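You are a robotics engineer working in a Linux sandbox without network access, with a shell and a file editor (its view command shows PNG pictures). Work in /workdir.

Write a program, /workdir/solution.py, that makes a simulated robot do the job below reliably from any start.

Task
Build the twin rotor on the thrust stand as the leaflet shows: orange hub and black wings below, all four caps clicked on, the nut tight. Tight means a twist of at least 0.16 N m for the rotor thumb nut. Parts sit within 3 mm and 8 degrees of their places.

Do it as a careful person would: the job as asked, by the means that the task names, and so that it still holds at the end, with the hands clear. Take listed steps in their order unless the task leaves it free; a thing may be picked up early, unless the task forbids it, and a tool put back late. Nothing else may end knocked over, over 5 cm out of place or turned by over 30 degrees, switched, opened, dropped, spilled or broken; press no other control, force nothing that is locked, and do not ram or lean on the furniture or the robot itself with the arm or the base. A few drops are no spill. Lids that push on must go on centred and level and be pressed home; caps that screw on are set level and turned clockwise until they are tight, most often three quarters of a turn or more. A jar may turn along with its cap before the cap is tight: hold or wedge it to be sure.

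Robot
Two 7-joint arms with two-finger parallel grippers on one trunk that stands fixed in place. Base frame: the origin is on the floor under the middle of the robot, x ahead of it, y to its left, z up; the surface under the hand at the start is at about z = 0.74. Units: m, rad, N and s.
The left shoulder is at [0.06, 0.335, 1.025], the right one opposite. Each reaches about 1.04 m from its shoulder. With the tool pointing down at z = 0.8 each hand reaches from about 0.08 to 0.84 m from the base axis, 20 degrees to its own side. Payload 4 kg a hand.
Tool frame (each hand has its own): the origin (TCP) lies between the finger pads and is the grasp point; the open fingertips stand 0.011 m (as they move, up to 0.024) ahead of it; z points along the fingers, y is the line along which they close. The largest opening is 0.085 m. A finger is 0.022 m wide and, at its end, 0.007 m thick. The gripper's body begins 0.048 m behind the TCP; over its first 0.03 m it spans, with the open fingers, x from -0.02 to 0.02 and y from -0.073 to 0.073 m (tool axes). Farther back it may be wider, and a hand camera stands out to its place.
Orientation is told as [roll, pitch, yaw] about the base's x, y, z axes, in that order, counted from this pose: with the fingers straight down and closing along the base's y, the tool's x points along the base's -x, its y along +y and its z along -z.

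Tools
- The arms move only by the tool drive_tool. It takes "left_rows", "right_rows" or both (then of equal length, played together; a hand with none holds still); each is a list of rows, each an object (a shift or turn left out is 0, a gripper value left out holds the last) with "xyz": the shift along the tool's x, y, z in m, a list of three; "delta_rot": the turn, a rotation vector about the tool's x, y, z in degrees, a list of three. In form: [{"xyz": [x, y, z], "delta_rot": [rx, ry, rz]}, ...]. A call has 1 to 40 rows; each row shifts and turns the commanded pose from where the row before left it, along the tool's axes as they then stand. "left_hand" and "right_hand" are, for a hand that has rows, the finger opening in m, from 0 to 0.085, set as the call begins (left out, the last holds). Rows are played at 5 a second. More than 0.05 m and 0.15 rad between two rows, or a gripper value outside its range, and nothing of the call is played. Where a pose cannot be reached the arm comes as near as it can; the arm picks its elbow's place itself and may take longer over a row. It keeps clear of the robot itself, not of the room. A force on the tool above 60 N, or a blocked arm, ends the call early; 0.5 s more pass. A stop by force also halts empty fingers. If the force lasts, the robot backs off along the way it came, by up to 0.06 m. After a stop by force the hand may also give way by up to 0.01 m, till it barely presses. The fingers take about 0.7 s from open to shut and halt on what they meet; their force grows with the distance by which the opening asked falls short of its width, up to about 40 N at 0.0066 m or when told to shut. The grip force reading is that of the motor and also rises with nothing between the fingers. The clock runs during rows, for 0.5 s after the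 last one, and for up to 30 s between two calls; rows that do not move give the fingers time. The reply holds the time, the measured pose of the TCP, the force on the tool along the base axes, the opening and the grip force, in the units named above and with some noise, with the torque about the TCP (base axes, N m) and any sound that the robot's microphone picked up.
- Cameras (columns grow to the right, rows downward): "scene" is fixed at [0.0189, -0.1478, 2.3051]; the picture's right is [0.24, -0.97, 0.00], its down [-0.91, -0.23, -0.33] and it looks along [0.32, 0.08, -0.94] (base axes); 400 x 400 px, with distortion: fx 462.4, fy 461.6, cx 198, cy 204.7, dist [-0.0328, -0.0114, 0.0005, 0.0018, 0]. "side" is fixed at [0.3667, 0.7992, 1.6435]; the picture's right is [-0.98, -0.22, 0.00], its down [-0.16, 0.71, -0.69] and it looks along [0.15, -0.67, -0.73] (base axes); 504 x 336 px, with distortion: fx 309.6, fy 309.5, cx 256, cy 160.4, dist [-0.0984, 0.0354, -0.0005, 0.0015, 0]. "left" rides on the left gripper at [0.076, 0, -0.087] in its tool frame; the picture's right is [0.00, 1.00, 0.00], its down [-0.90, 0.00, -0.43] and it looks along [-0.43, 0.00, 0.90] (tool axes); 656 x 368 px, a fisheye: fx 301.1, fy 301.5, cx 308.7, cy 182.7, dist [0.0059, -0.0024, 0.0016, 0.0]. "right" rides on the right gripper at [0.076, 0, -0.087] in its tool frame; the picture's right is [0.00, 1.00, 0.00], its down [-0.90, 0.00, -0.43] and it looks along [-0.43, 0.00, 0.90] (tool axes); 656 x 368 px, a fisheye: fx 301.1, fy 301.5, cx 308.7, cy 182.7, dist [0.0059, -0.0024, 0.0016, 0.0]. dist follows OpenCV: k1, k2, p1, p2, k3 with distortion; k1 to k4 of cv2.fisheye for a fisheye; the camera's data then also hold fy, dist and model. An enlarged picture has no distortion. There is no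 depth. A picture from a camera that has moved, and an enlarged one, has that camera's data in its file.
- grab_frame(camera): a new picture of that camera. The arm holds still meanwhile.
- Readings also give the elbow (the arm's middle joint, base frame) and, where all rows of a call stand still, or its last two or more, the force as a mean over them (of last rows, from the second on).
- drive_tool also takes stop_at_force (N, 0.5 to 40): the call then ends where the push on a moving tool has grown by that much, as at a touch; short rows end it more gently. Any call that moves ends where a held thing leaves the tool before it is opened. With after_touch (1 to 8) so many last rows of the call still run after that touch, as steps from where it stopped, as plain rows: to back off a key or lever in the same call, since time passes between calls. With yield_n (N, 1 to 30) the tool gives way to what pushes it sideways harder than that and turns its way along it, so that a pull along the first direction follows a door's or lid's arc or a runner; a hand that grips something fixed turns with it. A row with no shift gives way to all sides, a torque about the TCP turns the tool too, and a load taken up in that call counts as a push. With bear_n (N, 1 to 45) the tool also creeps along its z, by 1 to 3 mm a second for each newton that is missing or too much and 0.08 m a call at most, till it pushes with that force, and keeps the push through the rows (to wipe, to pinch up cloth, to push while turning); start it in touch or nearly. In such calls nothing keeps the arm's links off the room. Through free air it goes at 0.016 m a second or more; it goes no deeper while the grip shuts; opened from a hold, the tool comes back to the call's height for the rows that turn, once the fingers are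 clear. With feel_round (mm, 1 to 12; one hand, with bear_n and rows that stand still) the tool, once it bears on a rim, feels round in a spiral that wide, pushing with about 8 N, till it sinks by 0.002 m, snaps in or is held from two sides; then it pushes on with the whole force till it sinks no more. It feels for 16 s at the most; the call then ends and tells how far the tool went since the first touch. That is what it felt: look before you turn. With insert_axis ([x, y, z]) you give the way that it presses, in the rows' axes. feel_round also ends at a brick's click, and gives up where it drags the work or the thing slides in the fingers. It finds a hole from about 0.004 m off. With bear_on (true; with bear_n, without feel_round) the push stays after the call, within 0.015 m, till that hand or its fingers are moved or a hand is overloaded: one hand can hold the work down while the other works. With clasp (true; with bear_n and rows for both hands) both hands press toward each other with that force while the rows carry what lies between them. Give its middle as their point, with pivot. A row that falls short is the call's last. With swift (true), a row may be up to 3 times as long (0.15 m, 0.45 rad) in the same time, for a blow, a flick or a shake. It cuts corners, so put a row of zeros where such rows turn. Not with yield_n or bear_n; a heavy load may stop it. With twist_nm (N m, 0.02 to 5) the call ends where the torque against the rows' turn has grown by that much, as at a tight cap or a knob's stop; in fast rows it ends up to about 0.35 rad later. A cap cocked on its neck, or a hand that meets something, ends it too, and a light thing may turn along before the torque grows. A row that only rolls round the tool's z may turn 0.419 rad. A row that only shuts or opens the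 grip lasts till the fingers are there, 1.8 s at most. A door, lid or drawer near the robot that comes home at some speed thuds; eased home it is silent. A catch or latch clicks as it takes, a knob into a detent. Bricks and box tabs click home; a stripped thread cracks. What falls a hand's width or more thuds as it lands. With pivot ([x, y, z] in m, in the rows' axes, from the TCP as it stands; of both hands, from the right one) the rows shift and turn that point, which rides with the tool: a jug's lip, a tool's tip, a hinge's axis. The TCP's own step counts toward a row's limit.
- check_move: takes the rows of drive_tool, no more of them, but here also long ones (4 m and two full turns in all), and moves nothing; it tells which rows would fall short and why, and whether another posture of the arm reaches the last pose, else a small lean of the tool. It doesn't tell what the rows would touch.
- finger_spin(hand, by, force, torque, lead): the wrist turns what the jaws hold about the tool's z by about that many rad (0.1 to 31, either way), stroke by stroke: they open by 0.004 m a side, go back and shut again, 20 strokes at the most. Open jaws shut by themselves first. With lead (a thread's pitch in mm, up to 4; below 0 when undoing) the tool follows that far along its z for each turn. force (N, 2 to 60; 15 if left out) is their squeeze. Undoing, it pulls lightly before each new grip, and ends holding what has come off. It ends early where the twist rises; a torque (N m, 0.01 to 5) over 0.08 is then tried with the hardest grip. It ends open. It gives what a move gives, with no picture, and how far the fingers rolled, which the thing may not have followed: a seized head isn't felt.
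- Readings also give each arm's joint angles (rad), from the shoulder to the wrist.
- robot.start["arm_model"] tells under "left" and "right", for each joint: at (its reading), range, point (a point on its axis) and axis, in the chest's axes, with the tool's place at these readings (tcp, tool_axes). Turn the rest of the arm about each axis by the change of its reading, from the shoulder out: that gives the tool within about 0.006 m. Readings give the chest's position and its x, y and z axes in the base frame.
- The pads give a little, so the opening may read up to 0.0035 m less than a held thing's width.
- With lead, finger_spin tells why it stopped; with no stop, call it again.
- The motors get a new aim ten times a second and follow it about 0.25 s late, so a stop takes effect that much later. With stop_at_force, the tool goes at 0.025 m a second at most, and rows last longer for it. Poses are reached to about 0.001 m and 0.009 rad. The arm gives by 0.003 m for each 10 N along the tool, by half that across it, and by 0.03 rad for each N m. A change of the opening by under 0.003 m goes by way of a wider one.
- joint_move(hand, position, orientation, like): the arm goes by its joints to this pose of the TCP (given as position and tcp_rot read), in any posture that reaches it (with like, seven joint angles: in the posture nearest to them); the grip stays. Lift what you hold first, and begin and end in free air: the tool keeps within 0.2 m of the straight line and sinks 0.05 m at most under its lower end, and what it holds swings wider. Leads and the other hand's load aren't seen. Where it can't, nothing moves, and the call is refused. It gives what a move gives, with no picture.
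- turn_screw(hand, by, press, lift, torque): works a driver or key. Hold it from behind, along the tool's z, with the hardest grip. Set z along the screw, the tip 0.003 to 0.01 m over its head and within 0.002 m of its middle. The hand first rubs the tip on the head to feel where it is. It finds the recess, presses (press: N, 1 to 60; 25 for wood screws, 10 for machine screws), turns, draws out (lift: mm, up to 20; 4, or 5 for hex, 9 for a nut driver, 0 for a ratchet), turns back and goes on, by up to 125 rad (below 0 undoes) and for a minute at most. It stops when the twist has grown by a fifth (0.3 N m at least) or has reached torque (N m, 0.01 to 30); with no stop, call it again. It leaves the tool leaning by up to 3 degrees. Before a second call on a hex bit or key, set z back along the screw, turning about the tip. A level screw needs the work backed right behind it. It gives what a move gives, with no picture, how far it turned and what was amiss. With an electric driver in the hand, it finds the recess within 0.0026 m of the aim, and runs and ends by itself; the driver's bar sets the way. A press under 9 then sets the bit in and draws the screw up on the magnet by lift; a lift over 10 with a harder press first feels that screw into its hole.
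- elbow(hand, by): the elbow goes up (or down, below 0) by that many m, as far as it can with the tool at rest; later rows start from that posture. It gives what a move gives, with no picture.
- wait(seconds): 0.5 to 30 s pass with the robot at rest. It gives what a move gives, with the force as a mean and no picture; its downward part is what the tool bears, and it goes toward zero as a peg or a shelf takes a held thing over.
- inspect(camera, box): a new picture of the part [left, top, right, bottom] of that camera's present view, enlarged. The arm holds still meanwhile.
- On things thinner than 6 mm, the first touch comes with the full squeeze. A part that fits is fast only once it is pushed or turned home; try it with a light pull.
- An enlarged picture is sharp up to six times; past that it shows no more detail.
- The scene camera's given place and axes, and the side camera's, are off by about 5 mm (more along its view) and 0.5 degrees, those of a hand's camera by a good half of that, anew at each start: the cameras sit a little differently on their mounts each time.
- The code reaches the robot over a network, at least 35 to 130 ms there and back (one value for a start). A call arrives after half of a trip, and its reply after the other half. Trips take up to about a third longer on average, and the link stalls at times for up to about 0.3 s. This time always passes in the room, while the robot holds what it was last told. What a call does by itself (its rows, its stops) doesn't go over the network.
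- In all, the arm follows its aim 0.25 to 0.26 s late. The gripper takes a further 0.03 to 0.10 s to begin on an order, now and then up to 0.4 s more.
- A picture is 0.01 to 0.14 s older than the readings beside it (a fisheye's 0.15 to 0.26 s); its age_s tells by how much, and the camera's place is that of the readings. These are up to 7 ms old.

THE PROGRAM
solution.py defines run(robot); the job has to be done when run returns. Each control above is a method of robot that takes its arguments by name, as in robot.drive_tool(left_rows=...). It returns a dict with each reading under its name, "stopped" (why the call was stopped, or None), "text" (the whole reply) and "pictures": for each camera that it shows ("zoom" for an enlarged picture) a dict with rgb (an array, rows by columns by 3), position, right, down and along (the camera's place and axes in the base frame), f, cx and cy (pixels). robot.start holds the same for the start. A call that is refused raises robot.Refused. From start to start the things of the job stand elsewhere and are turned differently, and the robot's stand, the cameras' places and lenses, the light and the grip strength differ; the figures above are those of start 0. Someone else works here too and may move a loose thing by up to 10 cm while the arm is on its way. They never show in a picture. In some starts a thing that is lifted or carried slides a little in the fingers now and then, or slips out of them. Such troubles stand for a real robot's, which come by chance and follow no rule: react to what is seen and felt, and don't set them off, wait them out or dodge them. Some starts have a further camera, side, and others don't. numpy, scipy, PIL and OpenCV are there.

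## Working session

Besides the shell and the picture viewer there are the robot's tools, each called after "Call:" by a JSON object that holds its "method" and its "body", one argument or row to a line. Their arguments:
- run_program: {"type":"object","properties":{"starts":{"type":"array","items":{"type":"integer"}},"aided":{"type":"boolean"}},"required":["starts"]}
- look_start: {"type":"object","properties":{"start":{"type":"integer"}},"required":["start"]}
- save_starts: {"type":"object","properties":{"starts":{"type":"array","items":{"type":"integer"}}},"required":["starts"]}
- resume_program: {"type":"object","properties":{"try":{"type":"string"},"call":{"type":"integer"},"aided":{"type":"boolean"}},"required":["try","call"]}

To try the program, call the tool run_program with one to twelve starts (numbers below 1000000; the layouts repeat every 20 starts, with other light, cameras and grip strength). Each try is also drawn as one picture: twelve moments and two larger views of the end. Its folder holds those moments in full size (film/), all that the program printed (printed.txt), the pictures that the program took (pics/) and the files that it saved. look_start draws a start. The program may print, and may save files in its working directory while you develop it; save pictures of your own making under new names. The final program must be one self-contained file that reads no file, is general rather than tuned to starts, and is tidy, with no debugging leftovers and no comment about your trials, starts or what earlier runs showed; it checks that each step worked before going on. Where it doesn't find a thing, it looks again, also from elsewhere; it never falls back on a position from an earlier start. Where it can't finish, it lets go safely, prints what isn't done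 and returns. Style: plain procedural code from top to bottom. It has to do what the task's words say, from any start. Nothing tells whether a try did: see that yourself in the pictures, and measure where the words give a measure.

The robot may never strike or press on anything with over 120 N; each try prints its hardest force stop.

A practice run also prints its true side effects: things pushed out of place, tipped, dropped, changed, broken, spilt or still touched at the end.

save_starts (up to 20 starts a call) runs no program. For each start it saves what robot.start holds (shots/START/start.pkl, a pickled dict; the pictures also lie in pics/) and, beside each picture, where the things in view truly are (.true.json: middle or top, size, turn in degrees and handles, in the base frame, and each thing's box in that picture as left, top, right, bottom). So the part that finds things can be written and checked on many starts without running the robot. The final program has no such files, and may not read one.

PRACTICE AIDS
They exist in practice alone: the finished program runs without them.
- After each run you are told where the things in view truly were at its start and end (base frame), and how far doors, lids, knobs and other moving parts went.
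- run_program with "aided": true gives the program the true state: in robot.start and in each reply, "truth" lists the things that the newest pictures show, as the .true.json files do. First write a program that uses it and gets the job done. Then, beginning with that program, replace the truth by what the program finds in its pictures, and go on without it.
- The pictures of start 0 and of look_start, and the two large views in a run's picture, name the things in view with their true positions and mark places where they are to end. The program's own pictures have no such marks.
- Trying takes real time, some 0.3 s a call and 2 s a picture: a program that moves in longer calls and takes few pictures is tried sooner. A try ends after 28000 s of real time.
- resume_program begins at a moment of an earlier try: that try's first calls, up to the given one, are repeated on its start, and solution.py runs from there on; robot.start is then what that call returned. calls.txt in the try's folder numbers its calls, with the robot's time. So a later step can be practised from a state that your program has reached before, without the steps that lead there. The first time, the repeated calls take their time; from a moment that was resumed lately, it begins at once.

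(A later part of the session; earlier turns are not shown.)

```bash
cd /workdir; cat src/f_reach.py src/g_calibrate.py
```

```text
# ---------------------------------------------------------------- reach and room

WRIST, STRETCH = 0.3096, 0.70
PARK = {hand: np.array([0.42, 0.55 * SIDE[hand], 1.08, 0, 0, 2.6 * SIDE[hand]]) for hand in HANDS}


def forward(hand, joints):
    """For a stack of joint angles: the tool's frames, their Jacobians and the elbow's heights."""
    model = arms[hand]["model"]
    place = np.tile(world["chest"], (len(joints), 1, 1))
    turn = np.tile(np.eye(4), (len(joints), 1, 1))
    axes, points = [], []
    for axis, point, angle in zip(unit(np.array(model["axis"])), np.array(model["point"]),
                                  (joints - model["at"]).T):
        axes.append(place[:, :3, :3] @ axis)
        points.append(place[:, :3, :3] @ point + place[:, :3, 3])
        cross = np.cross(np.eye(3), axis)
        turn[:, :3, :3] = (np.eye(3) + np.multiply.outer(np.sin(angle), cross)
                           + np.multiply.outer(1 - np.cos(angle), cross @ cross))
        turn[:, :3, 3] = point - turn[:, :3, :3] @ point
        place = place @ turn
    tool = np.eye(4)
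    tool[:3] = np.transpose([*model["tool_axes"], model["tcp"]])
    tools, axes, points = place @ tool, np.stack(axes, 1), np.stack(points, 1)
    jacobians = np.concatenate([np.cross(axes, tools[:, None, :3, 3] - points), axes], -1)
    return tools, np.swapaxes(jacobians, 1, 2), points[:, 3, 2]


def follow(hand, joints, goals):
    """The least joint motion that brings the tool to nearby goals, and what then remains."""
    for _ in range(2):
        tools, jacobians, elbows = forward(hand, joints)
        turns = np.cross(tools[:, :3, :3], goals[:, :3, :3], axis=1).sum(2) / 2
        misses = np.c_[goals[:, :3, 3] - tools[:, :3, 3], turns]
        flipped = np.swapaxes(jacobians, 1, 2)
        step = flipped @ np.linalg.solve(jacobians @ flipped + 2e-5 * np.eye(6), misses[..., None])
        joints = joints + np.clip(step[..., 0], -0.5, 0.5)
    return joints, np.linalg.norm(misses[:, :3], axis=1), elbows


def along_paths(paths, count):
    """Each of a stack of paths (lists of poses) with every piece cut into count steps."""
    shares = (np.arange(count)[:, None] + 1) / count
    poses = paths[:, :-1, None] + shares * np.diff(paths, axis=1)[:, :, None]
    return poses.reshape(len(paths), -1, 6)


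def strain(hand, paths):
    """How hard each path is on the arm, coming from its parking place; infinite if out of reach."""
    poses = along_paths(np.concatenate([np.tile(PARK[hand], (len(paths), 1, 1)), paths], 1), 6)
    lowest, highest = np.transpose(arms[hand]["model"]["range"])
    lowest[3] += 0.12
    joints = np.tile(arms[hand]["home"], (len(paths), 1))
    worst = np.zeros(len(paths))
    for goals in np.swapaxes(tool_frame(poses), 0, 1):
        joints, misses, elbows = follow(hand, joints, goals)
        margin = np.minimum(joints - lowest, highest - joints)
        cost = 3 * np.exp(-np.maximum(margin, 0) / 0.15).sum(1) + 10 * np.maximum(1.15 - elbows, 0)
        cost += 0.25 * np.exp(-joints[:, 3])
        worst = np.maximum(worst, np.where((margin.min(1) < 0) | (misses > 0.02), np.inf, cost))
    return worst


def wrist_offset(hand, poses):
    """From the shoulder to the wrist."""
    shoulder = world["chest"] @ np.r_[arms[hand]["model"]["point"][1], 1]
    return (tool_frame(poses) @ [0, 0, -WRIST, 1] - shoulder)[..., :3]


def wound(hand, tools):
    """The poses of tool frames, with the yaw in the range through which that wrist can turn."""
    offset = wrist_offset(hand, tool_pose(tools))
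    return tool_pose(tools, np.arctan2(offset[..., 1], offset[..., 0]) + SIDE[hand] * np.pi)


def ready(hand, poses):
    """The upright poses in front of the robot in which a hand turns to face its next poses."""
    result = np.zeros_like(poses) + [0.48, 0.25 * SIDE[hand], 1.07, 0, 0, 0]
    result[..., 5] = SIDE[hand] * np.clip(SIDE[hand] * poses[..., 5], 0.25, 5.65)
    return result


def backed(poses, distance):
    """Poses drawn back along the fingers."""
    result = np.array(poses, float)
    result[..., :3] -= distance * tool_frame(poses)[..., :3, 2]
    return result


def aloft(hand, poses):
    """Poses raised to the height for travel, and drawn in as far as the arm's length requires."""
    result = np.array(poses, float)
    result[..., 2] = np.maximum(result[..., 2], TABLE + SHAFT_TIP + 0.07)
    offset = wrist_offset(hand, result)
    span = np.linalg.norm(offset[..., :2], axis=-1, keepdims=True)
    most = np.sqrt(STRETCH ** 2 - offset[..., 2:] ** 2)
    result[..., :2] += unit(offset[..., :2]) * (np.clip(span, 0.25, most) - span)
    return result


def skin(solids, spacing):
    """Points all over the surfaces of solids."""
    def steps(start, end):
        return np.linspace(start, end, int((end - start) / spacing) + 2)

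    points = []
    for kind, size in solids:
        if kind == "block":
            cloud = np.stack(np.meshgrid(*map(steps, *size)), -1).reshape(-1, 3)
            points.append(cloud[((cloud == size[0]) | (cloud == size[1])).any(1)])
        else:
            angles, heights = np.meshgrid(steps(0, 2 * np.pi * size[2]) / size[2], steps(*size[3:]))
            points.append(np.c_[size[0] + size[2] * np.cos(angles).ravel(),
                                size[1] + size[2] * np.sin(angles).ravel(), heights.ravel()])
    return np.vstack(points)


def distance_to(solids, points):
    """The distance from each point to the nearest solid; below zero inside one."""
    points, distances = np.ascontiguousarray(points.T), []
    for kind, size in solids:
        if kind == "block":
            over = np.maximum(size[0, :, None] - points, points - size[1, :, None])
        else:
            over = np.stack([np.hypot(points[0] - size[0], points[1] - size[1]) - size[2],
                             np.maximum(size[3] - points[2], points[2] - size[4])])
        distances.append(np.sqrt((np.maximum(over, 0) ** 2).sum(0)) + np.minimum(over.max(0), 0))
    return np.min(distances, axis=0)


def crowding(places, points, things, margin=0.0):
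    """How close points that ride along paths of frames come to things; infinite at a touch."""
    cloud = (places[..., :3, :].reshape(-1, 4).astype(np.float32)
             @ np.vstack([points.T, np.ones(len(points))]).astype(np.float32))
    cloud = cloud.reshape(-1, 3, len(points))
    lowest, highest = cloud.min(2), cloud.max(2)
    room = np.full((len(things) + 1, len(cloud)), 0.03)
    room[-1] = lowest[:, 2] - TABLE + 0.004
    for thing, nearest in zip(things, room):
        model = SHAPES[thing["kind"]]
        corners = carried(thing["place"], model["corners"]).astype(np.float32)
        low, high = corners.min(0) - 0.014, corners.max(0) + 0.014
        near = np.flatnonzero(((lowest < high) & (highest > low)).all(1))
        close = cloud[near]
        rows, columns = np.nonzero(((close > low[:, None]) & (close < high[:, None])).all(1))
        if len(rows):
            local = carried(inverse(thing["place"]), close[rows, :, columns])
            np.minimum.at(nearest, near[rows], distance_to(model["bulk"], local))
    free = room.reshape(len(room), len(places), -1).min(2) - margin
    return np.where(free > 0.0004, np.exp(-np.abs(free) / 0.003), np.inf).sum(0)


def hand_crowding(tools, opening, things, slack=0.0):
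    """The crowding of a hand, whose fingertips may come closer to things than the rest of it."""
    fingers = finger_solids(opening)
    tips, links = fingers[0:2] + fingers[4:6], fingers[2:4] + fingers[6:8]
    return (crowding(tools, skin(tips, 0.006), things, -slack)
            + crowding(tools, skin(links + HAND_SOLIDS, 0.013), things, 0.004 - slack))


def in_reach(robot, hand, path):
    """Whether the robot itself says that a hand can follow a path from where it is."""
    start = arms[hand]["aim"]
    rows, _ = rows_along(start, between([start, *path], 0.2, 0.5)[1:])
    return "fall short" not in robot.check_move(**{hand + "_rows": rows})["text"]


def keep_way(hand, path):
    """Keeps a path as the way back, in short steps from its viewpoint on."""
    arms[hand]["way"] = np.vstack([between(path[:3]), between(path[2:], 0.012)[1:]])


def set_out(robot, hand, path, count, first=0, **options):
    """Follows the first poses of a path, and comes to rest."""
    keep_way(hand, path)
    travel(robot, hand, path[first:count], rest=3, **options)


def withdraw(robot, hand):
    """Takes a hand back the way it came."""
    way = arms[hand]["way"]
    passed = way[:apart(way, arms[hand]["tool"]).argmin()] if len(way) else way
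    if len(passed) and (stopped := drive(robot, hand, passed[::-1])["stopped"]):
        raise Setback(stopped.split(";")[0])
    arms[hand]["way"] = []


def park(robot, hand):
    """Takes a hand out of the way, and its arm back into its usual posture."""
    arm = arms[hand]
    withdraw(robot, hand)
    if arm["aim"][2] < TABLE + SHAFT_TIP + 0.06:
        drive(robot, hand, [aloft(hand, arm["aim"])])
    drive(robot, hand, [PARK[hand]])
    if np.abs(arm["joints"] - arm["home"]).max() > 0.45 or apart(PARK[hand], arm["tool"]) > 0.01:
        note(robot.joint_move(hand=hand, position=PARK[hand][:3].tolist(),
                              orientation=PARK[hand][3:].tolist(), like=arm["home"].tolist()))
        restart_aim(hand, PARK[hand][5])


def wake(robot):
    """Takes in what the start tells about the robot."""
    note(robot.start)
    world.update(chest=frame(*robot.start["chest position"]), things=[], doubts=[])
    world["chest"][:3, :3] = np.transpose(robot.start["chest axes"])
    for hand, arm in arms.items():
        arm.update(model=robot.start["arm_model"][hand], lens=robot.start["pictures"][hand],
                   calibration=np.zeros(9), way=[], load=None)
        restart_aim(hand, 0.0)
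        home = np.array([[-0.55, 0.27, 0.0, 1.44, 0.0, 1.44, 1.09]])
        arm["home"] = follow(hand, home, tool_frame([PARK[hand]]))[0][0]


# ---------------------------------------------------------------- calibrating on the stand's screws

def socket_pixel(picture, point):
    """Where the dark socket of the screw near a point appears; None if it doesn't show."""
    step = 0.1 * MM
    xs, ys = np.mgrid[-110:111, -110:111] * step
    points = point + np.stack([xs, ys, 0 * xs], -1)
    spots = pixels(picture, points)
    grey = np.log(sample(picture["image"].mean(2).astype(np.float32), spots) + 10)
    radius = np.hypot(xs, ys)[70:-70, 70:-70]
    head, socket = (radius > 2.7 * MM) & (radius < 3.5 * MM), radius < 2 * MM
    match = cv2.filter2D(grey, -1, (head / head.sum() - socket / socket.sum()).astype(np.float32))
    best = np.unravel_index(match.argmax(), match.shape)
    if match[best] > 0.3 and in_picture(picture, spots[best], 15):
        return spots[best]
    return None


def solve_calibration(pictures, stand):
    """The camera's calibration, the stand's frame as that hand knows it, and the typical miss."""
    sightings = []
    for index, picture in enumerate(pictures):
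        screws = carried(stand, SCREWS)
        seen = in_sight(picture, screws, [(SHAPES["stand"]["solids"][1:], stand)])
        for screw, point in zip(SCREWS[seen], screws[seen]):
            spot = socket_pixel(picture, point)
            if spot is not None:
                sightings.append((index, screw, spot))

    def moved_stand(values):
        return stand @ frame(*values[9:12], yaw=values[12])

    def misses(values):
        views = [placed_picture(picture, values[:9]) for picture in pictures]
        place = moved_stand(values)
        off = [(pixels(views[index], carried(place, screw[None]))[0] - spot)
               * pixel_size(views[index], place) / (0.15 * MM) for index, screw, spot in sightings]
        turns = [Rotation.from_matrix(view["tool"][:3, :3] @ view["reading"][:3, :3].T).as_rotvec()
                 / 0.0015 for view in views]
        return np.concatenate(off + turns + [values / 0.006])

    solved = least_squares(misses, np.zeros(13), x_scale=1e-3, loss="soft_l1")
    miss = np.median(np.abs(solved.fun[:2 * len(sightings)])) * 0.15 * MM
    return solved.x[:9], moved_stand(solved.x), miss if len(sightings) >= 14 else np.inf


def view_poses(hand, point, distance, tilt, yaws):
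    """Poses from which the camera sees a point a little short of the fingertips."""
    tools = tool_frame([[0, 0, 0, 0, -tilt, yaw] for yaw in yaws])
    tools[:, :3, 3] = point - (tools @ MOUNT @ [0, -0.3 * distance, distance, 1])[:, :3]
    return wound(hand, tools)


def varied_views(poses, cost, count):
    """Some of the easier poses that differ as much as they can, ordered by their yaw."""
    poses = poses[cost < max(2.0, np.sort(cost)[8])]
    turns = tool_frame(poses)[:, :3, :3].reshape(-1, 9)
    chosen = [np.abs(poses[:, 5]).argmax()] if len(poses) else []
    while 0 < len(chosen) < count:
        chosen.append(np.linalg.norm(turns[:, None] - turns[chosen], axis=2).min(1).argmax())
    return sorted(poses[chosen], key=lambda pose: -abs(pose[5]))


def calibration_views(hand, stand):
    """Five poses above the shaft's tip that show the stand's screws."""
    point, yaws = stand[:3, 3] + [0, 0, SCREWS[0, 2]], np.arange(0, 360, 15) * DEG
    poses = np.vstack([view_poses(hand, point, distance, tilt * DEG, yaws)
                       for distance, tilt in ((0.31, 0), (0.32, 20), (0.35, 35), (0.42, 35))])
    poses = poses[poses[:, 2] > TABLE + SHAFT_TIP + 0.025]
    cost = (strain(hand, np.stack([ready(hand, poses), poses], 1))
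            + hand_crowding(tool_frame(poses)[:, None], 0.085, world["things"]))
    return varied_views(poses, cost, 5)


def calibrate(robot, hand, stand):
    """Calibrates a hand's camera, with more pictures if the first ones don't agree."""
    pictures = []
    for rise in (0.0, 0.02, 0.01):
        for pose in calibration_views(hand, stand):
            drive(robot, hand, [shifted(pose, dz=rise)], rest=3)
            pictures.append(snap(robot, hand, stand[:3, 3], 0.095))
        calibration, place, miss = solve_calibration(pictures, stand)
        if miss < 0.25 * MM:
            arms[hand].update(calibration=calibration, stand=place)
            return True
    return False
```

```bash
cd /workdir; cat src/h_plan.py src/i_stock.py
```

```text
# ---------------------------------------------------------------- choosing hand and grip

WIDTH = {"motor": 44 * MM, "spacer": 22 * MM, "cap": 16 * MM, "nut": 32 * MM, "panel": 24 * MM,
         "orange hub": 22 * MM, "blue hub": 22 * MM, "black wing": 16 * MM, "white wing": 16 * MM}
# How far above a part's foot the fingertips end.
GRIP_HEIGHT = {"motor": 3 * MM, "spacer": 3 * MM, "cap": 2.5 * MM, "nut": 2.5 * MM,
               "panel": 5 * MM, "orange hub": 15 * MM, "blue hub": 15 * MM}
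# Grips on a wing's root: cost, the hand's lean toward the tip and to the side (degrees), and the
# place of the pads' lowest corner (mm). Only the first group clears the walls of a hub.
HUB_GRIPS = [(0, 15, 0, 24, 4.4), (0.1, 25, 0, 22, 3.7), (0.4, 38, 0, 21, 2.6),
             (0.6, 0, 0, 14, 6.5), (0.9, -25, 0, 20, 3), (1.5, -15, 0, -6, 6.5)]
TABLE_GRIPS = [(0, 0, 0, 30, 3), (0.8, 0, 0, 4, 3), (0.8, 0, 8, 30, 4.6), (0.8, 0, -8, 30, 4.6),
               (1.6, 0, 15, 30, 6.5), (1.6, 0, -15, 30, 6.5)]


def width_of(part):
    """How far apart the fingers are on a part; a hub on its side is held by its two pins."""
    return 66 * MM if "hub" in part["kind"] and tip_of(part) else WIDTH[part["kind"]]


def grip_frame(width, yaw, tilt, corner, height, camera):
    """The tool's frame in a part's frame, with the pads' lowest corner at (corner, height).

    The hand leans toward the x axis, turned by yaw; its camera is on the "low" or "high" side.
    """
    tip = frame(yaw=yaw) @ frame(corner, 0, height, 0, tilt) @ frame(-11 * MM)
    turn = frame(yaw=np.pi * (camera == "low")) @ FINGERS_DOWN
    return tip @ turn @ frame(z=-tip_reach(width))


def upright_grips(kind, camera, mounting):
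    options, width = [], WIDTH[kind]
    if "wing" in kind:
        for cost, outward, roll, corner, height in HUB_GRIPS + TABLE_GRIPS * (not mounting):
            yaw, tips = np.pi * (outward < 0), frame(z=height * MM)
            hold = grip_frame(width, yaw, abs(outward) * DEG, np.cos(yaw) * corner * MM,
                              height * MM, camera)
            options.append((cost, tips @ frame(roll=roll * DEG) @ inverse(tips) @ hold, hold))
        return options
    tilts = [0] if mounting and kind == "nut" else [0, 15, 25, 38, 50]
    for tilt in np.array(tilts[camera == "high":]) * DEG:
        corner = max(4, 11 - 12 * np.sin(tilt)) * MM
        for yaw in np.array([0, 25, -25, 40, -40] if "hub" in kind else [0]) * DEG:
            hold = grip_frame(width, yaw, tilt, corner, GRIP_HEIGHT[kind], camera)
            options.append((1.5 * tilt ** 2 + 0.5 * abs(yaw), hold, hold))
    return options


def tipped_grips(part, camera):
    """Grips that keep the pads off the face on which a part will lie after a quarter turn back."""
    kind, options = part["kind"], []
    lying = resting(kind, tip_of(part))
    face = carried(lying, SHAPES[kind]["corners"])[:, 0].min()
    for tilt in np.array([0, 55] if "wing" in kind else [0, 30, 38, 45]) * DEG:
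        corner = max(5 * MM, face + (15.5 if "hub" in kind else -1) * MM + 22 * MM * np.cos(tilt))
        height = 1.2 * MM
        if "wing" in kind:
            corner, height = lying[0, 3] - (16 if tilt else 8) * MM, 3 * MM
        hold = inverse(lying) @ grip_frame(width_of(part), 0, tilt, corner, height, camera)
        options.append((0.5 * tilt, hold, hold))
    return options


def grips(part, mounting):
    """The ways to hold a part: their costs, and the tool's frames in the part's before and after
    the fingers shut. These differ where the pads roll a wing to lie flat against them."""
    options = []
    for camera in ("low", "high"):
        options += (tipped_grips(part, camera) if tip_of(part)
                    else upright_grips(part["kind"], camera, mounting))
    return tuple(np.array(column) for column in zip(*options))


def likenesses(kind):
    """The turns about a part's bore that leave it looking the same."""
    return frame(yaw=np.arange(0, 2 * np.pi - 0.01, PERIOD[kind] or 15 * DEG))


def paths_through(hand, viewpoints, above, poses):
    """A path has five poses: ready, aloft, a viewpoint, plumb above its end, and the end."""
    return np.stack([ready(hand, poses), aloft(hand, viewpoints), viewpoints, above, poses], 1)


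def pick_paths(hand, tools):
    """Paths to parts, with a viewpoint that is drawn back along the fingers."""
    poses = wound(hand, tools)
    above = shifted(poses, dz=0.016)
    return paths_through(hand, backed(above, 0.05), above, poses)


def place_paths(hand, tools, goal):
    """Paths to seats; over a pin the viewpoint is to one side, so that the hub shows."""
    poses = wound(hand, tools)
    above = shifted(poses, dz=goal["rim"] + 0.008)
    across = tools[:, :2, 1]
    outward = (across * (poses[:, :2] - world["stand"][:2, 3])).sum(1, keepdims=True) > -0.005
    aside = np.where(outward, 1, -1) * across * 0.025 * ("hub" in goal["base"])
    return paths_through(hand, shifted(above, *aside.T), above, shifted(poses, dz=0.002))


def path_costs(hand, paths, kind, held, opening, things, part=None, slack=0.0):
    """What it takes to follow each path with open fingers, and all but its end with a part held."""
    tools = tool_frame(along_paths(paths, 4))
    others = [thing for thing in things if thing is not part]
    load = skin(SHAPES[kind]["bulk"], 0.008)
    cost = np.where(np.linalg.norm(wrist_offset(hand, paths[:, -1]), axis=1) < 0.78, 0.0, np.inf)
    for test in (lambda able: 2 * hand_crowding(tools[able, -1:], opening, things, slack),
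                 lambda able: strain(hand, paths[able]),
                 lambda able: hand_crowding(tools[able], opening, things, slack),
                 lambda able: crowding(tools[able, :-4] @ held[able, None], load, others, -slack)):
        able = np.isfinite(cost)
        if able.any():
            cost[able] += test(able)
    return cost


def blindness(paths, part, things):
    """The share of a part that the camera would not see from the viewpoint of each path."""
    points = SHAPES[part["kind"]]["points"]
    points = carried(part["place"], points[::len(points) // 20])
    eyes = np.repeat((tool_frame(paths[:, 2]) @ MOUNT)[:, :3, 3], len(points), 0)
    points = np.tile(points, (len(paths), 1))
    unseen = np.zeros(len(points), bool)
    for thing in things:
        if thing.get("mounted"):
            back = inverse(thing["place"])
            unseen |= hidden(SHAPES[thing["kind"]]["bulk"], carried(back, points),
                             carried(back, eyes), 0)
    return unseen.reshape(len(paths), -1).mean(1)


def plans(parts, goal, things):
    """Ways to bring one of some like parts to a goal, the easiest first.

    Parts near the stand are preferred, since the growing rotor makes them harder to reach.
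    """
    if not parts:
        return []
    kind, width, found = goal["kind"], width_of(parts[0]), []
    efforts, grasps, holds = grips(parts[0], goal["base"] != "table")
    turns = likenesses(kind)
    landings = turns @ goal["landing"]
    opened = (turns @ grasps[:, None]).reshape(-1, 4, 4)
    shut = (landings @ holds[:, None]).reshape(-1, 4, 4)
    held = np.repeat(inverse(holds), len(turns), 0)
    for hand in HANDS:
        within = [part for part in parts if SIDE[hand] * part["place"][1, 3] > -0.28]
        if not within or SIDE[hand] * goal["seat"][1, 3] < -0.28:
            continue
        brings = place_paths(hand, goal["seat"] @ shut, goal)
        placing = path_costs(hand, brings, kind, held, width + 0.008, things)
        useful = np.repeat(np.isfinite(placing).reshape(len(holds), -1).any(1), len(turns))
        for part in within if useful.any() else []:
            fetches = pick_paths(hand, part["place"] @ opened)
            picking = np.full(len(opened), np.inf)
            for opening, extra in ((width + 0.012, 0.0), (width + 0.006, 1.0)):
                if np.isinf(picking).all():
                    picking[useful] = extra + path_costs(hand, fetches[useful], kind, held[useful],
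                                                         opening, things, part)
                    spread = opening
            picking += 5 * blindness(fetches, part, things)
            picking += 4 * min(gap(part["place"], world["stand"]), 0.3)
            for grip, effort in enumerate(efforts):
                own = np.arange(len(turns)) + grip * len(turns)
                swing = np.abs(fetches[own, None, -1, 5] - brings[own, -1, 5])
                total = effort + picking[own, None] + placing[own] + 0.1 * swing
                first, second = np.unravel_index(total.argmin(), total.shape)
                if np.isfinite(total.min()):
                    found.append({"cost": total.min(), "hand": hand, "grip": grip, "part": part,
                                  "goal": goal, "opening": spread, "hold": holds[grip],
                                  "grasp": turns[first] @ grasps[grip],
                                  "picked": turns[first], "fetch": fetches[own[first]],
                                  "placed": landings[second], "bring": brings[own[second]]})
    return sorted(found, key=lambda plan: plan["cost"])


# ---------------------------------------------------------------- the leaflet's steps

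def rotor(hub, wing):
    return [(kind, hub, frame(yaw=end) @ frame(PIN_RADIUS, 0, height))
            for kind, height in ((wing, HUB_FLOOR), ("cap", HUB_FLOOR + ROOT_HEIGHT))
            for end in (0, np.pi)]


# Each step: the part, what it goes on, and its seat in the frame of that.
STEPS = [("motor", "stand", frame(z=FLANGE)),
         ("orange hub", "stand", frame(z=60 * MM, yaw=np.pi / 2)),
         *rotor("orange hub", "black wing"),
         ("spacer", "stand", frame(z=94 * MM)),
         ("motor", "stand", frame(z=114 * MM)),
         ("blue hub", "stand", frame(z=134 * MM)),
         *rotor("blue hub", "white wing"),
         ("panel", "stand", frame(z=168 * MM)),
         ("nut", "stand", frame(z=SHOULDER))]


def named(kind, things):
    return next(thing for thing in things if thing["kind"] == kind)


def loose(kind, things):
    return [thing for thing in things if thing["kind"] == kind and not thing.get("mounted")]


def standing(kind, things):
    return [part for part in loose(kind, things) if not tip_of(part)]


def without(part, things):
    return [thing for thing in things if thing is not part]


def step_goal(index, things):
    """Where the part of a step goes; rim is the height of the shaft's or pin's tip over that."""
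    kind, base, local = STEPS[index]
    return {"kind": kind, "base": base, "local": local, "landing": np.eye(4),
            "seat": named(base, things)["place"] @ local,
            "rim": (SHAFT_TIP if base == "stand" else PIN_TOP) - local[2, 3]}


def table_goal(kind, seat, tip):
    return {"kind": kind, "base": "table", "seat": seat, "rim": 0.03, "tip": tip,
            "landing": resting(kind, tip)}


def finished_rotor():
    things = [{"kind": "stand", "place": world["stand"]}]
    for index, (kind, _, _) in enumerate(STEPS):
        things.append({"kind": kind, "place": step_goal(index, things)["seat"]})
    return things


def free_seats(part, tip):
    """Places on the table that are clear of all things and of the finished rotor, best first."""
    kind = part["kind"]
    taken = np.vstack([carried(thing["place"], skin(SHAPES[thing["kind"]]["bulk"], 0.02))[:, :2]
                       for thing in without(part, world["things"]) + finished_rotor()])
    yaws = np.arange(0, PERIOD[kind] or 0.1, 45 * DEG)
    xs, ys, yaws = (values.ravel() for values in np.meshgrid(
        np.arange(0.25, 0.8, 0.02), np.arange(-0.55, 0.55, 0.02), yaws))
    seats = frame(xs, ys, TABLE, yaw=yaws)
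    outlines = carried(seats @ resting(kind, tip), skin(SHAPES[kind]["bulk"], 0.04))[..., :2]
    clearance = KDTree(taken).query(outlines, distance_upper_bound=0.09)[0].min(1).clip(0, 0.09)
    worth = clearance - 0.15 * np.hypot(xs - 0.45, np.abs(ys) - 0.2)
    worth[(clearance < 0.03) | (world["table"].find_simplex(outlines) < 0).any(1)] = -np.inf
    chosen = []
    while np.isfinite(worth.max()) and len(chosen) < 24:
        best = worth.argmax()
        chosen.append(seats[best])
        worth[(gap(seats, seats[best]) < 0.12) & (yaws == yaws[best])] = -np.inf
    return chosen


def easy(options):
    return bool(options) and options[0]["cost"] < 7


def plans_aside(part, tip=0, suits=lambda moved: True):
    """Ways to put a part down elsewhere, tipped by some degrees, at a place that suits."""
    best = []
    for seat in free_seats(part, tip):
        goal = table_goal(part["kind"], seat, tip)
        options = plans([part], goal, world["things"])
        if options and (not best or options[0]["cost"] < best[0]["cost"] - 0.5):
            best = options if suits(dict(part, place=seat @ goal["landing"])) else best
        if easy(best):
            break
    return best


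def plans_nearer(part, goal, later):
    """Ways to put a part where it has an easy way to its goal, among the things by then."""
    return plans_aside(part, 0, lambda moved: easy(plans([moved], goal,
                                                         without(part, later) + [moved])))


def plans_righting(part):
    """Ways to turn a tipped part back by a quarter, or to lay it so that this can be done.

    A wing is turned further, till it stands on its tip with the right side up.
    """
    tip = tip_of(part)
    back = 45 if "wing" in part["kind"] else tip - 90
    options = plans_aside(part, back)
    if easy(options):
        return options
    return plans_aside(part, tip, lambda moved: easy(plans_aside(moved, back))) or options


def awkward_parts(first):
    """Rehearses the steps from one on; lists each hard part with its goal and the things by then."""
    things, found = world["things"], []
    for index in range(first, len(STEPS)):
        goal = step_goal(index, things)
        parts = standing(goal["kind"], things)
        options = plans(parts, goal, things)
        part = options[0]["part"] if options else next(iter(parts), None)
        if part and not easy(options):
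            found.append((part, goal, things))
        things = without(part, things) + [{"kind": goal["kind"], "place": goal["seat"],
                                           "mounted": True}]
    return found


def next_plans(index):
    """Ways to do a step, or first to right a tipped part, or to set one aside that is hard to
    reach or that a wing would shut in."""
    things = world["things"]
    goal = step_goal(index, things)
    for part in things:
        if part["kind"] in TIPS and tip_of(part) and (righting := plans_righting(part)):
            return righting
    parts = standing(goal["kind"], things)
    first_wing = "wing" in goal["kind"] and "hub" in STEPS[index - 1][0]
    for part, its_goal, later in awkward_parts(index) if first_wing else []:
        if aside := plans_nearer(part, its_goal, later):
            return aside
    options = plans(parts, goal, things)
    for part in [] if easy(options) else parts:
        if aside := plans_nearer(part, goal, things):
            return aside
    neighbours = [thing for kind in TIPS for thing in standing(kind, things)
                  if any(0 < gap(thing["place"], part["place"]) < 0.16 for part in parts)]
    for neighbour in [] if options else neighbours:
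        if plans(parts, goal, without(neighbour, things)) and (aside := plans_aside(neighbour)):
            return aside
    return options


# ---------------------------------------------------------------- taking stock

# Two rounds of viewpoints for the left hand, mirrored for the right: x, y, pitch and yaw (degrees).
VIEWPOINTS = [[(0.38, 0.40, 0, 90), (0.62, 0.40, 0, 90), (0.62, 0.10, 0, 90), (0.38, 0.10, 0, 90),
               (0.40, 0.25, -40, 25)],
              [(0.58, 0.50, 0, 180), (0.62, 0.12, 0, 180), (0.63, 0.28, 0, 270),
               (0.38, 0.28, 0, 270), (0.45, 0.02, 0, 270)]]


def survey(robot, viewpoints):
    """Wide pictures of the table, by one hand after the other."""
    pictures = []
    for hand, arm in arms.items():
        for x, y, pitch, yaw in viewpoints:
            pose = np.array([x, y * SIDE[hand], 1.07, 0, pitch * DEG, yaw * DEG * SIDE[hand]])
            drive(robot, hand, [pose], rest=2, opening=0.085)
            pictures.append(snap(robot, hand, (arm["tool"] @ MOUNT @ [0, 0, 1, 1])[:3], 1))
        if "grey" not in arm:
            arm["grey"] = table_grey(pictures[-len(viewpoints):-1])
        park(robot, hand)
    return pictures


def screens_near(thing):
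    return screens_of(other for other in without(thing, world["things"])
                      if other["kind"] != "wall" and gap(other["place"], thing["place"]) < 0.3)


def find_stand(robot, pictures):
    """Finds the stand and calibrates both hand cameras on it; tells whether that worked."""
    world["things"] = find("stand", pictures, [(0.3, 0.85), (-0.3, 0.3)], 1)
    for hand in HANDS:
        calibrated = bool(world["things"]) and calibrate(robot, hand, world["things"][0]["place"])
        park(robot, hand)
        if not calibrated:
            return False
        log(hand, arms[hand]["calibration"] * 1000, fmt(arms[hand]["stand"]))  # dev
    x, y = np.mean([arm["stand"][:2, 3] for arm in arms.values()], 0)
    stand = world["stand"] = frame(x, y, TABLE, yaw=wrap(heading(arms["left"]["stand"]), np.pi))
    world["things"] = [{"kind": "stand", "place": stand, "mounted": True},
                       {"kind": "wall", "place": stand}]
    return True


def search_area():
    x, y = world["stand"][:2, 3]
    return [(x - 0.3, x + 0.39), (y - 0.65, y + 0.6)]


def steps_done():
    return sum("base" in thing for thing in world["things"])


def still_wanted():
    return [kind for kind, _, _ in STEPS[steps_done():]]


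def find_things(pictures):
    """Finds what lies round the stand; tells whether all parts still to go on are among it."""
    area, wanted = search_area(), still_wanted()
    mounted = [thing for thing in world["things"] if thing.get("mounted")]
    screens = screens_of(mounted, "bulk")
    leaflet = (loose("leaflet", world["things"])
               or find("leaflet", pictures, [(area[0][0] + 0.35, area[0][1]), area[1]], 1, screens))
    screens += screens_of(leaflet)
    things = mounted + loose("wall", world["things"]) + leaflet
    things += find("rest", pictures, area, 2, screens)
    for kind in dict.fromkeys(wanted):
        things += find(kind, pictures, area, wanted.count(kind), screens)
    world["things"] = things
    log("; ".join("%s %.2f %s" % (t["kind"], t["score"], (t["place"][:2, 3] * 1000).round()) for t in things if "score" in t and not t.get("mounted")))  # dev
    corners = [carried(thing["place"], SHAPES[thing["kind"]]["corners"])[:, :2]
               for thing in things if thing["kind"] != "wall" and thing.get("score", 1) > 0.4]
    world.setdefault("table", Delaunay(np.vstack(corners)))
    sure = [thing["kind"] for thing in things
            if not thing.get("mounted") and thing.get("score", 0) > 0.4]
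    return bool(leaflet) and all(sure.count(kind) == wanted.count(kind) for kind in wanted)


def portrait(robot, hand, kind, place, margin=0.012):
    """A picture of a part and its close surroundings."""
    size = np.linalg.norm(np.ptp(SHAPES[kind]["corners"], axis=0))
    return snap(robot, hand, centre_of(kind, place), size / 2 + margin)


def examine(robot, part):
    """Looks at a roughly known part from four sides and notes how it lies, if it is there."""
    kind, rough = part["kind"], part["place"]
    others = world["things"] = without(part, world["things"])
    hand = "left" if centre_of(kind, rough)[1] > 0 else "right"
    poses = np.vstack([view_poses(hand, centre_of(kind, rough), distance, tilt * DEG,
                                  np.arange(0, 360, 20) * DEG)
                       for distance, tilt in ((0.24, 0), (0.24, 20), (0.34, 0))])
    paths = paths_through(hand, poses, poses, poses)[:, :3]
    cost = (strain(hand, paths) + 3 * blindness(paths, part, others) + (poses[:, 2] > TABLE + 0.16)
            + hand_crowding(tool_frame(along_paths(paths, 4)), 0.085, others))
    pictures = []
    for pose in varied_views(poses, cost, 4):
        drive(robot, hand, [aloft(hand, arms[hand]["aim"]), aloft(hand, pose), pose], rest=3,
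              opening=0.085)
        pictures.append(portrait(robot, hand, kind, rough, 0.03))
    park(robot, hand)
    proof, share, place = identify(kind, rough, pictures, screens_near(part))
    log("   examined", kind, fmt(rough), "->", fmt(place), "lean %.0f" % (lean(place) / DEG), "%.0f %.2f" % (proof, share))  # dev
    if proof < 40 or share < 0.6 or overlap(kind, place, loose(kind, others)):
        world["doubts"].append((kind, rough))
        return False
    others.append({"kind": kind, "place": unrolled(place) if "wing" in kind else place})
    return True


def account_for(robot, kind, before, pictures):
    """Examines the parts of a kind that are new in their places, and searches for missing ones."""
    for part in loose(kind, world["things"]):
        same = [old for old in standing(kind, before) if gap(old["place"], part["place"]) < 0.006]
        if not same:
            examine(robot, part)
    wanted = still_wanted().count(kind)
    if len(loose(kind, world["things"])) < wanted:
        spots = [old["place"] for old in loose(kind, before)]
        spots += strays(kind, pictures, search_area(), world["things"])
        spots = [spot for spot in spots if not doubts_about(kind, spot)
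                 and not overlap(kind, spot, loose(kind, world["things"]))]
        for spot in spots[:4]:
            if len(loose(kind, world["things"])) < wanted:
                examine(robot, {"kind": kind, "place": spot})


def hubs_on():
    return [thing for thing in world["things"] if "hub" in thing["kind"] and thing.get("mounted")]


def riders(hub):
    return [thing for thing in world["things"] if thing.get("base") == hub["kind"]]


def apart_from(hub):
    return [thing for thing in without(hub, world["things"]) if thing.get("base") != hub["kind"]]


def about_shaft(turns):
    return world["stand"] @ frame(yaw=turns) @ inverse(world["stand"])


def turn_hub(hub, place):
    """Notes a new frame of a hub, which takes its wings and caps along."""
    change = place @ inverse(hub["place"])
    for thing in [hub] + riders(hub):
        thing["place"] = change @ thing["place"]


def measure_rotor(hub, pictures):
    """Measures how far a hub has swung round on the shaft, by a wing if it has one."""
    handle = (riders(hub) + [hub])[0]
    model = SHAPES[handle["kind"]]
    screens = screens_of(thing for thing in apart_from(hub) if thing.get("mounted"))
    reach, fits = 180 if len(riders(hub)) == 1 else 90, []
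    for turn in range(-reach, reach, 30):
        places = about_shaft((turn + np.linspace(-15, 15, 51)) * DEG) @ handle["place"]
        guess = best_places(model, places, pictures, 2 * MM, screens)[0]
        fits.append(fit(model, guess, pictures, [0.5, 0.5, 1, 1, 1, 2], screens,
                        pivot=hub["place"], spans=(3, 2, 1.5, 1)))
    place, share = max(fits, key=lambda result: result[1])
    log("   rotor", hub["kind"], "was %.1f" % (askew(hub) / DEG), "turned by %.1f" % (wrap(heading(place) - heading(handle["place"])) / DEG), np.round([s for _, s in fits], 2))  # dev
    if share > 0.5:
        turn_hub(hub, hub["place"] @ frame(yaw=heading(place) - heading(handle["place"])))


def take_stock(robot):
    """Finds all things anew, from further viewpoints if the first ones leave some out."""
    before, pictures = world["things"] if "table" in world else None, []
    for viewpoints in VIEWPOINTS:
        pictures += survey(robot, viewpoints)
        if "stand" in world or find_stand(robot, pictures):
            pictures = [placed_picture(shot, arms[shot["hand"]]["calibration"])
                        for shot in pictures]
            for hub in hubs_on():
                measure_rotor(hub, pictures)
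            if find_things(pictures):
                break
    if "stand" not in world:
        raise Setback("the stand isn't to be seen")
    before = before or [thing for thing in world["things"] if thing.get("score", 0) > 0.4]
    for kind in dict.fromkeys(still_wanted()):
        account_for(robot, kind, before, pictures)
```

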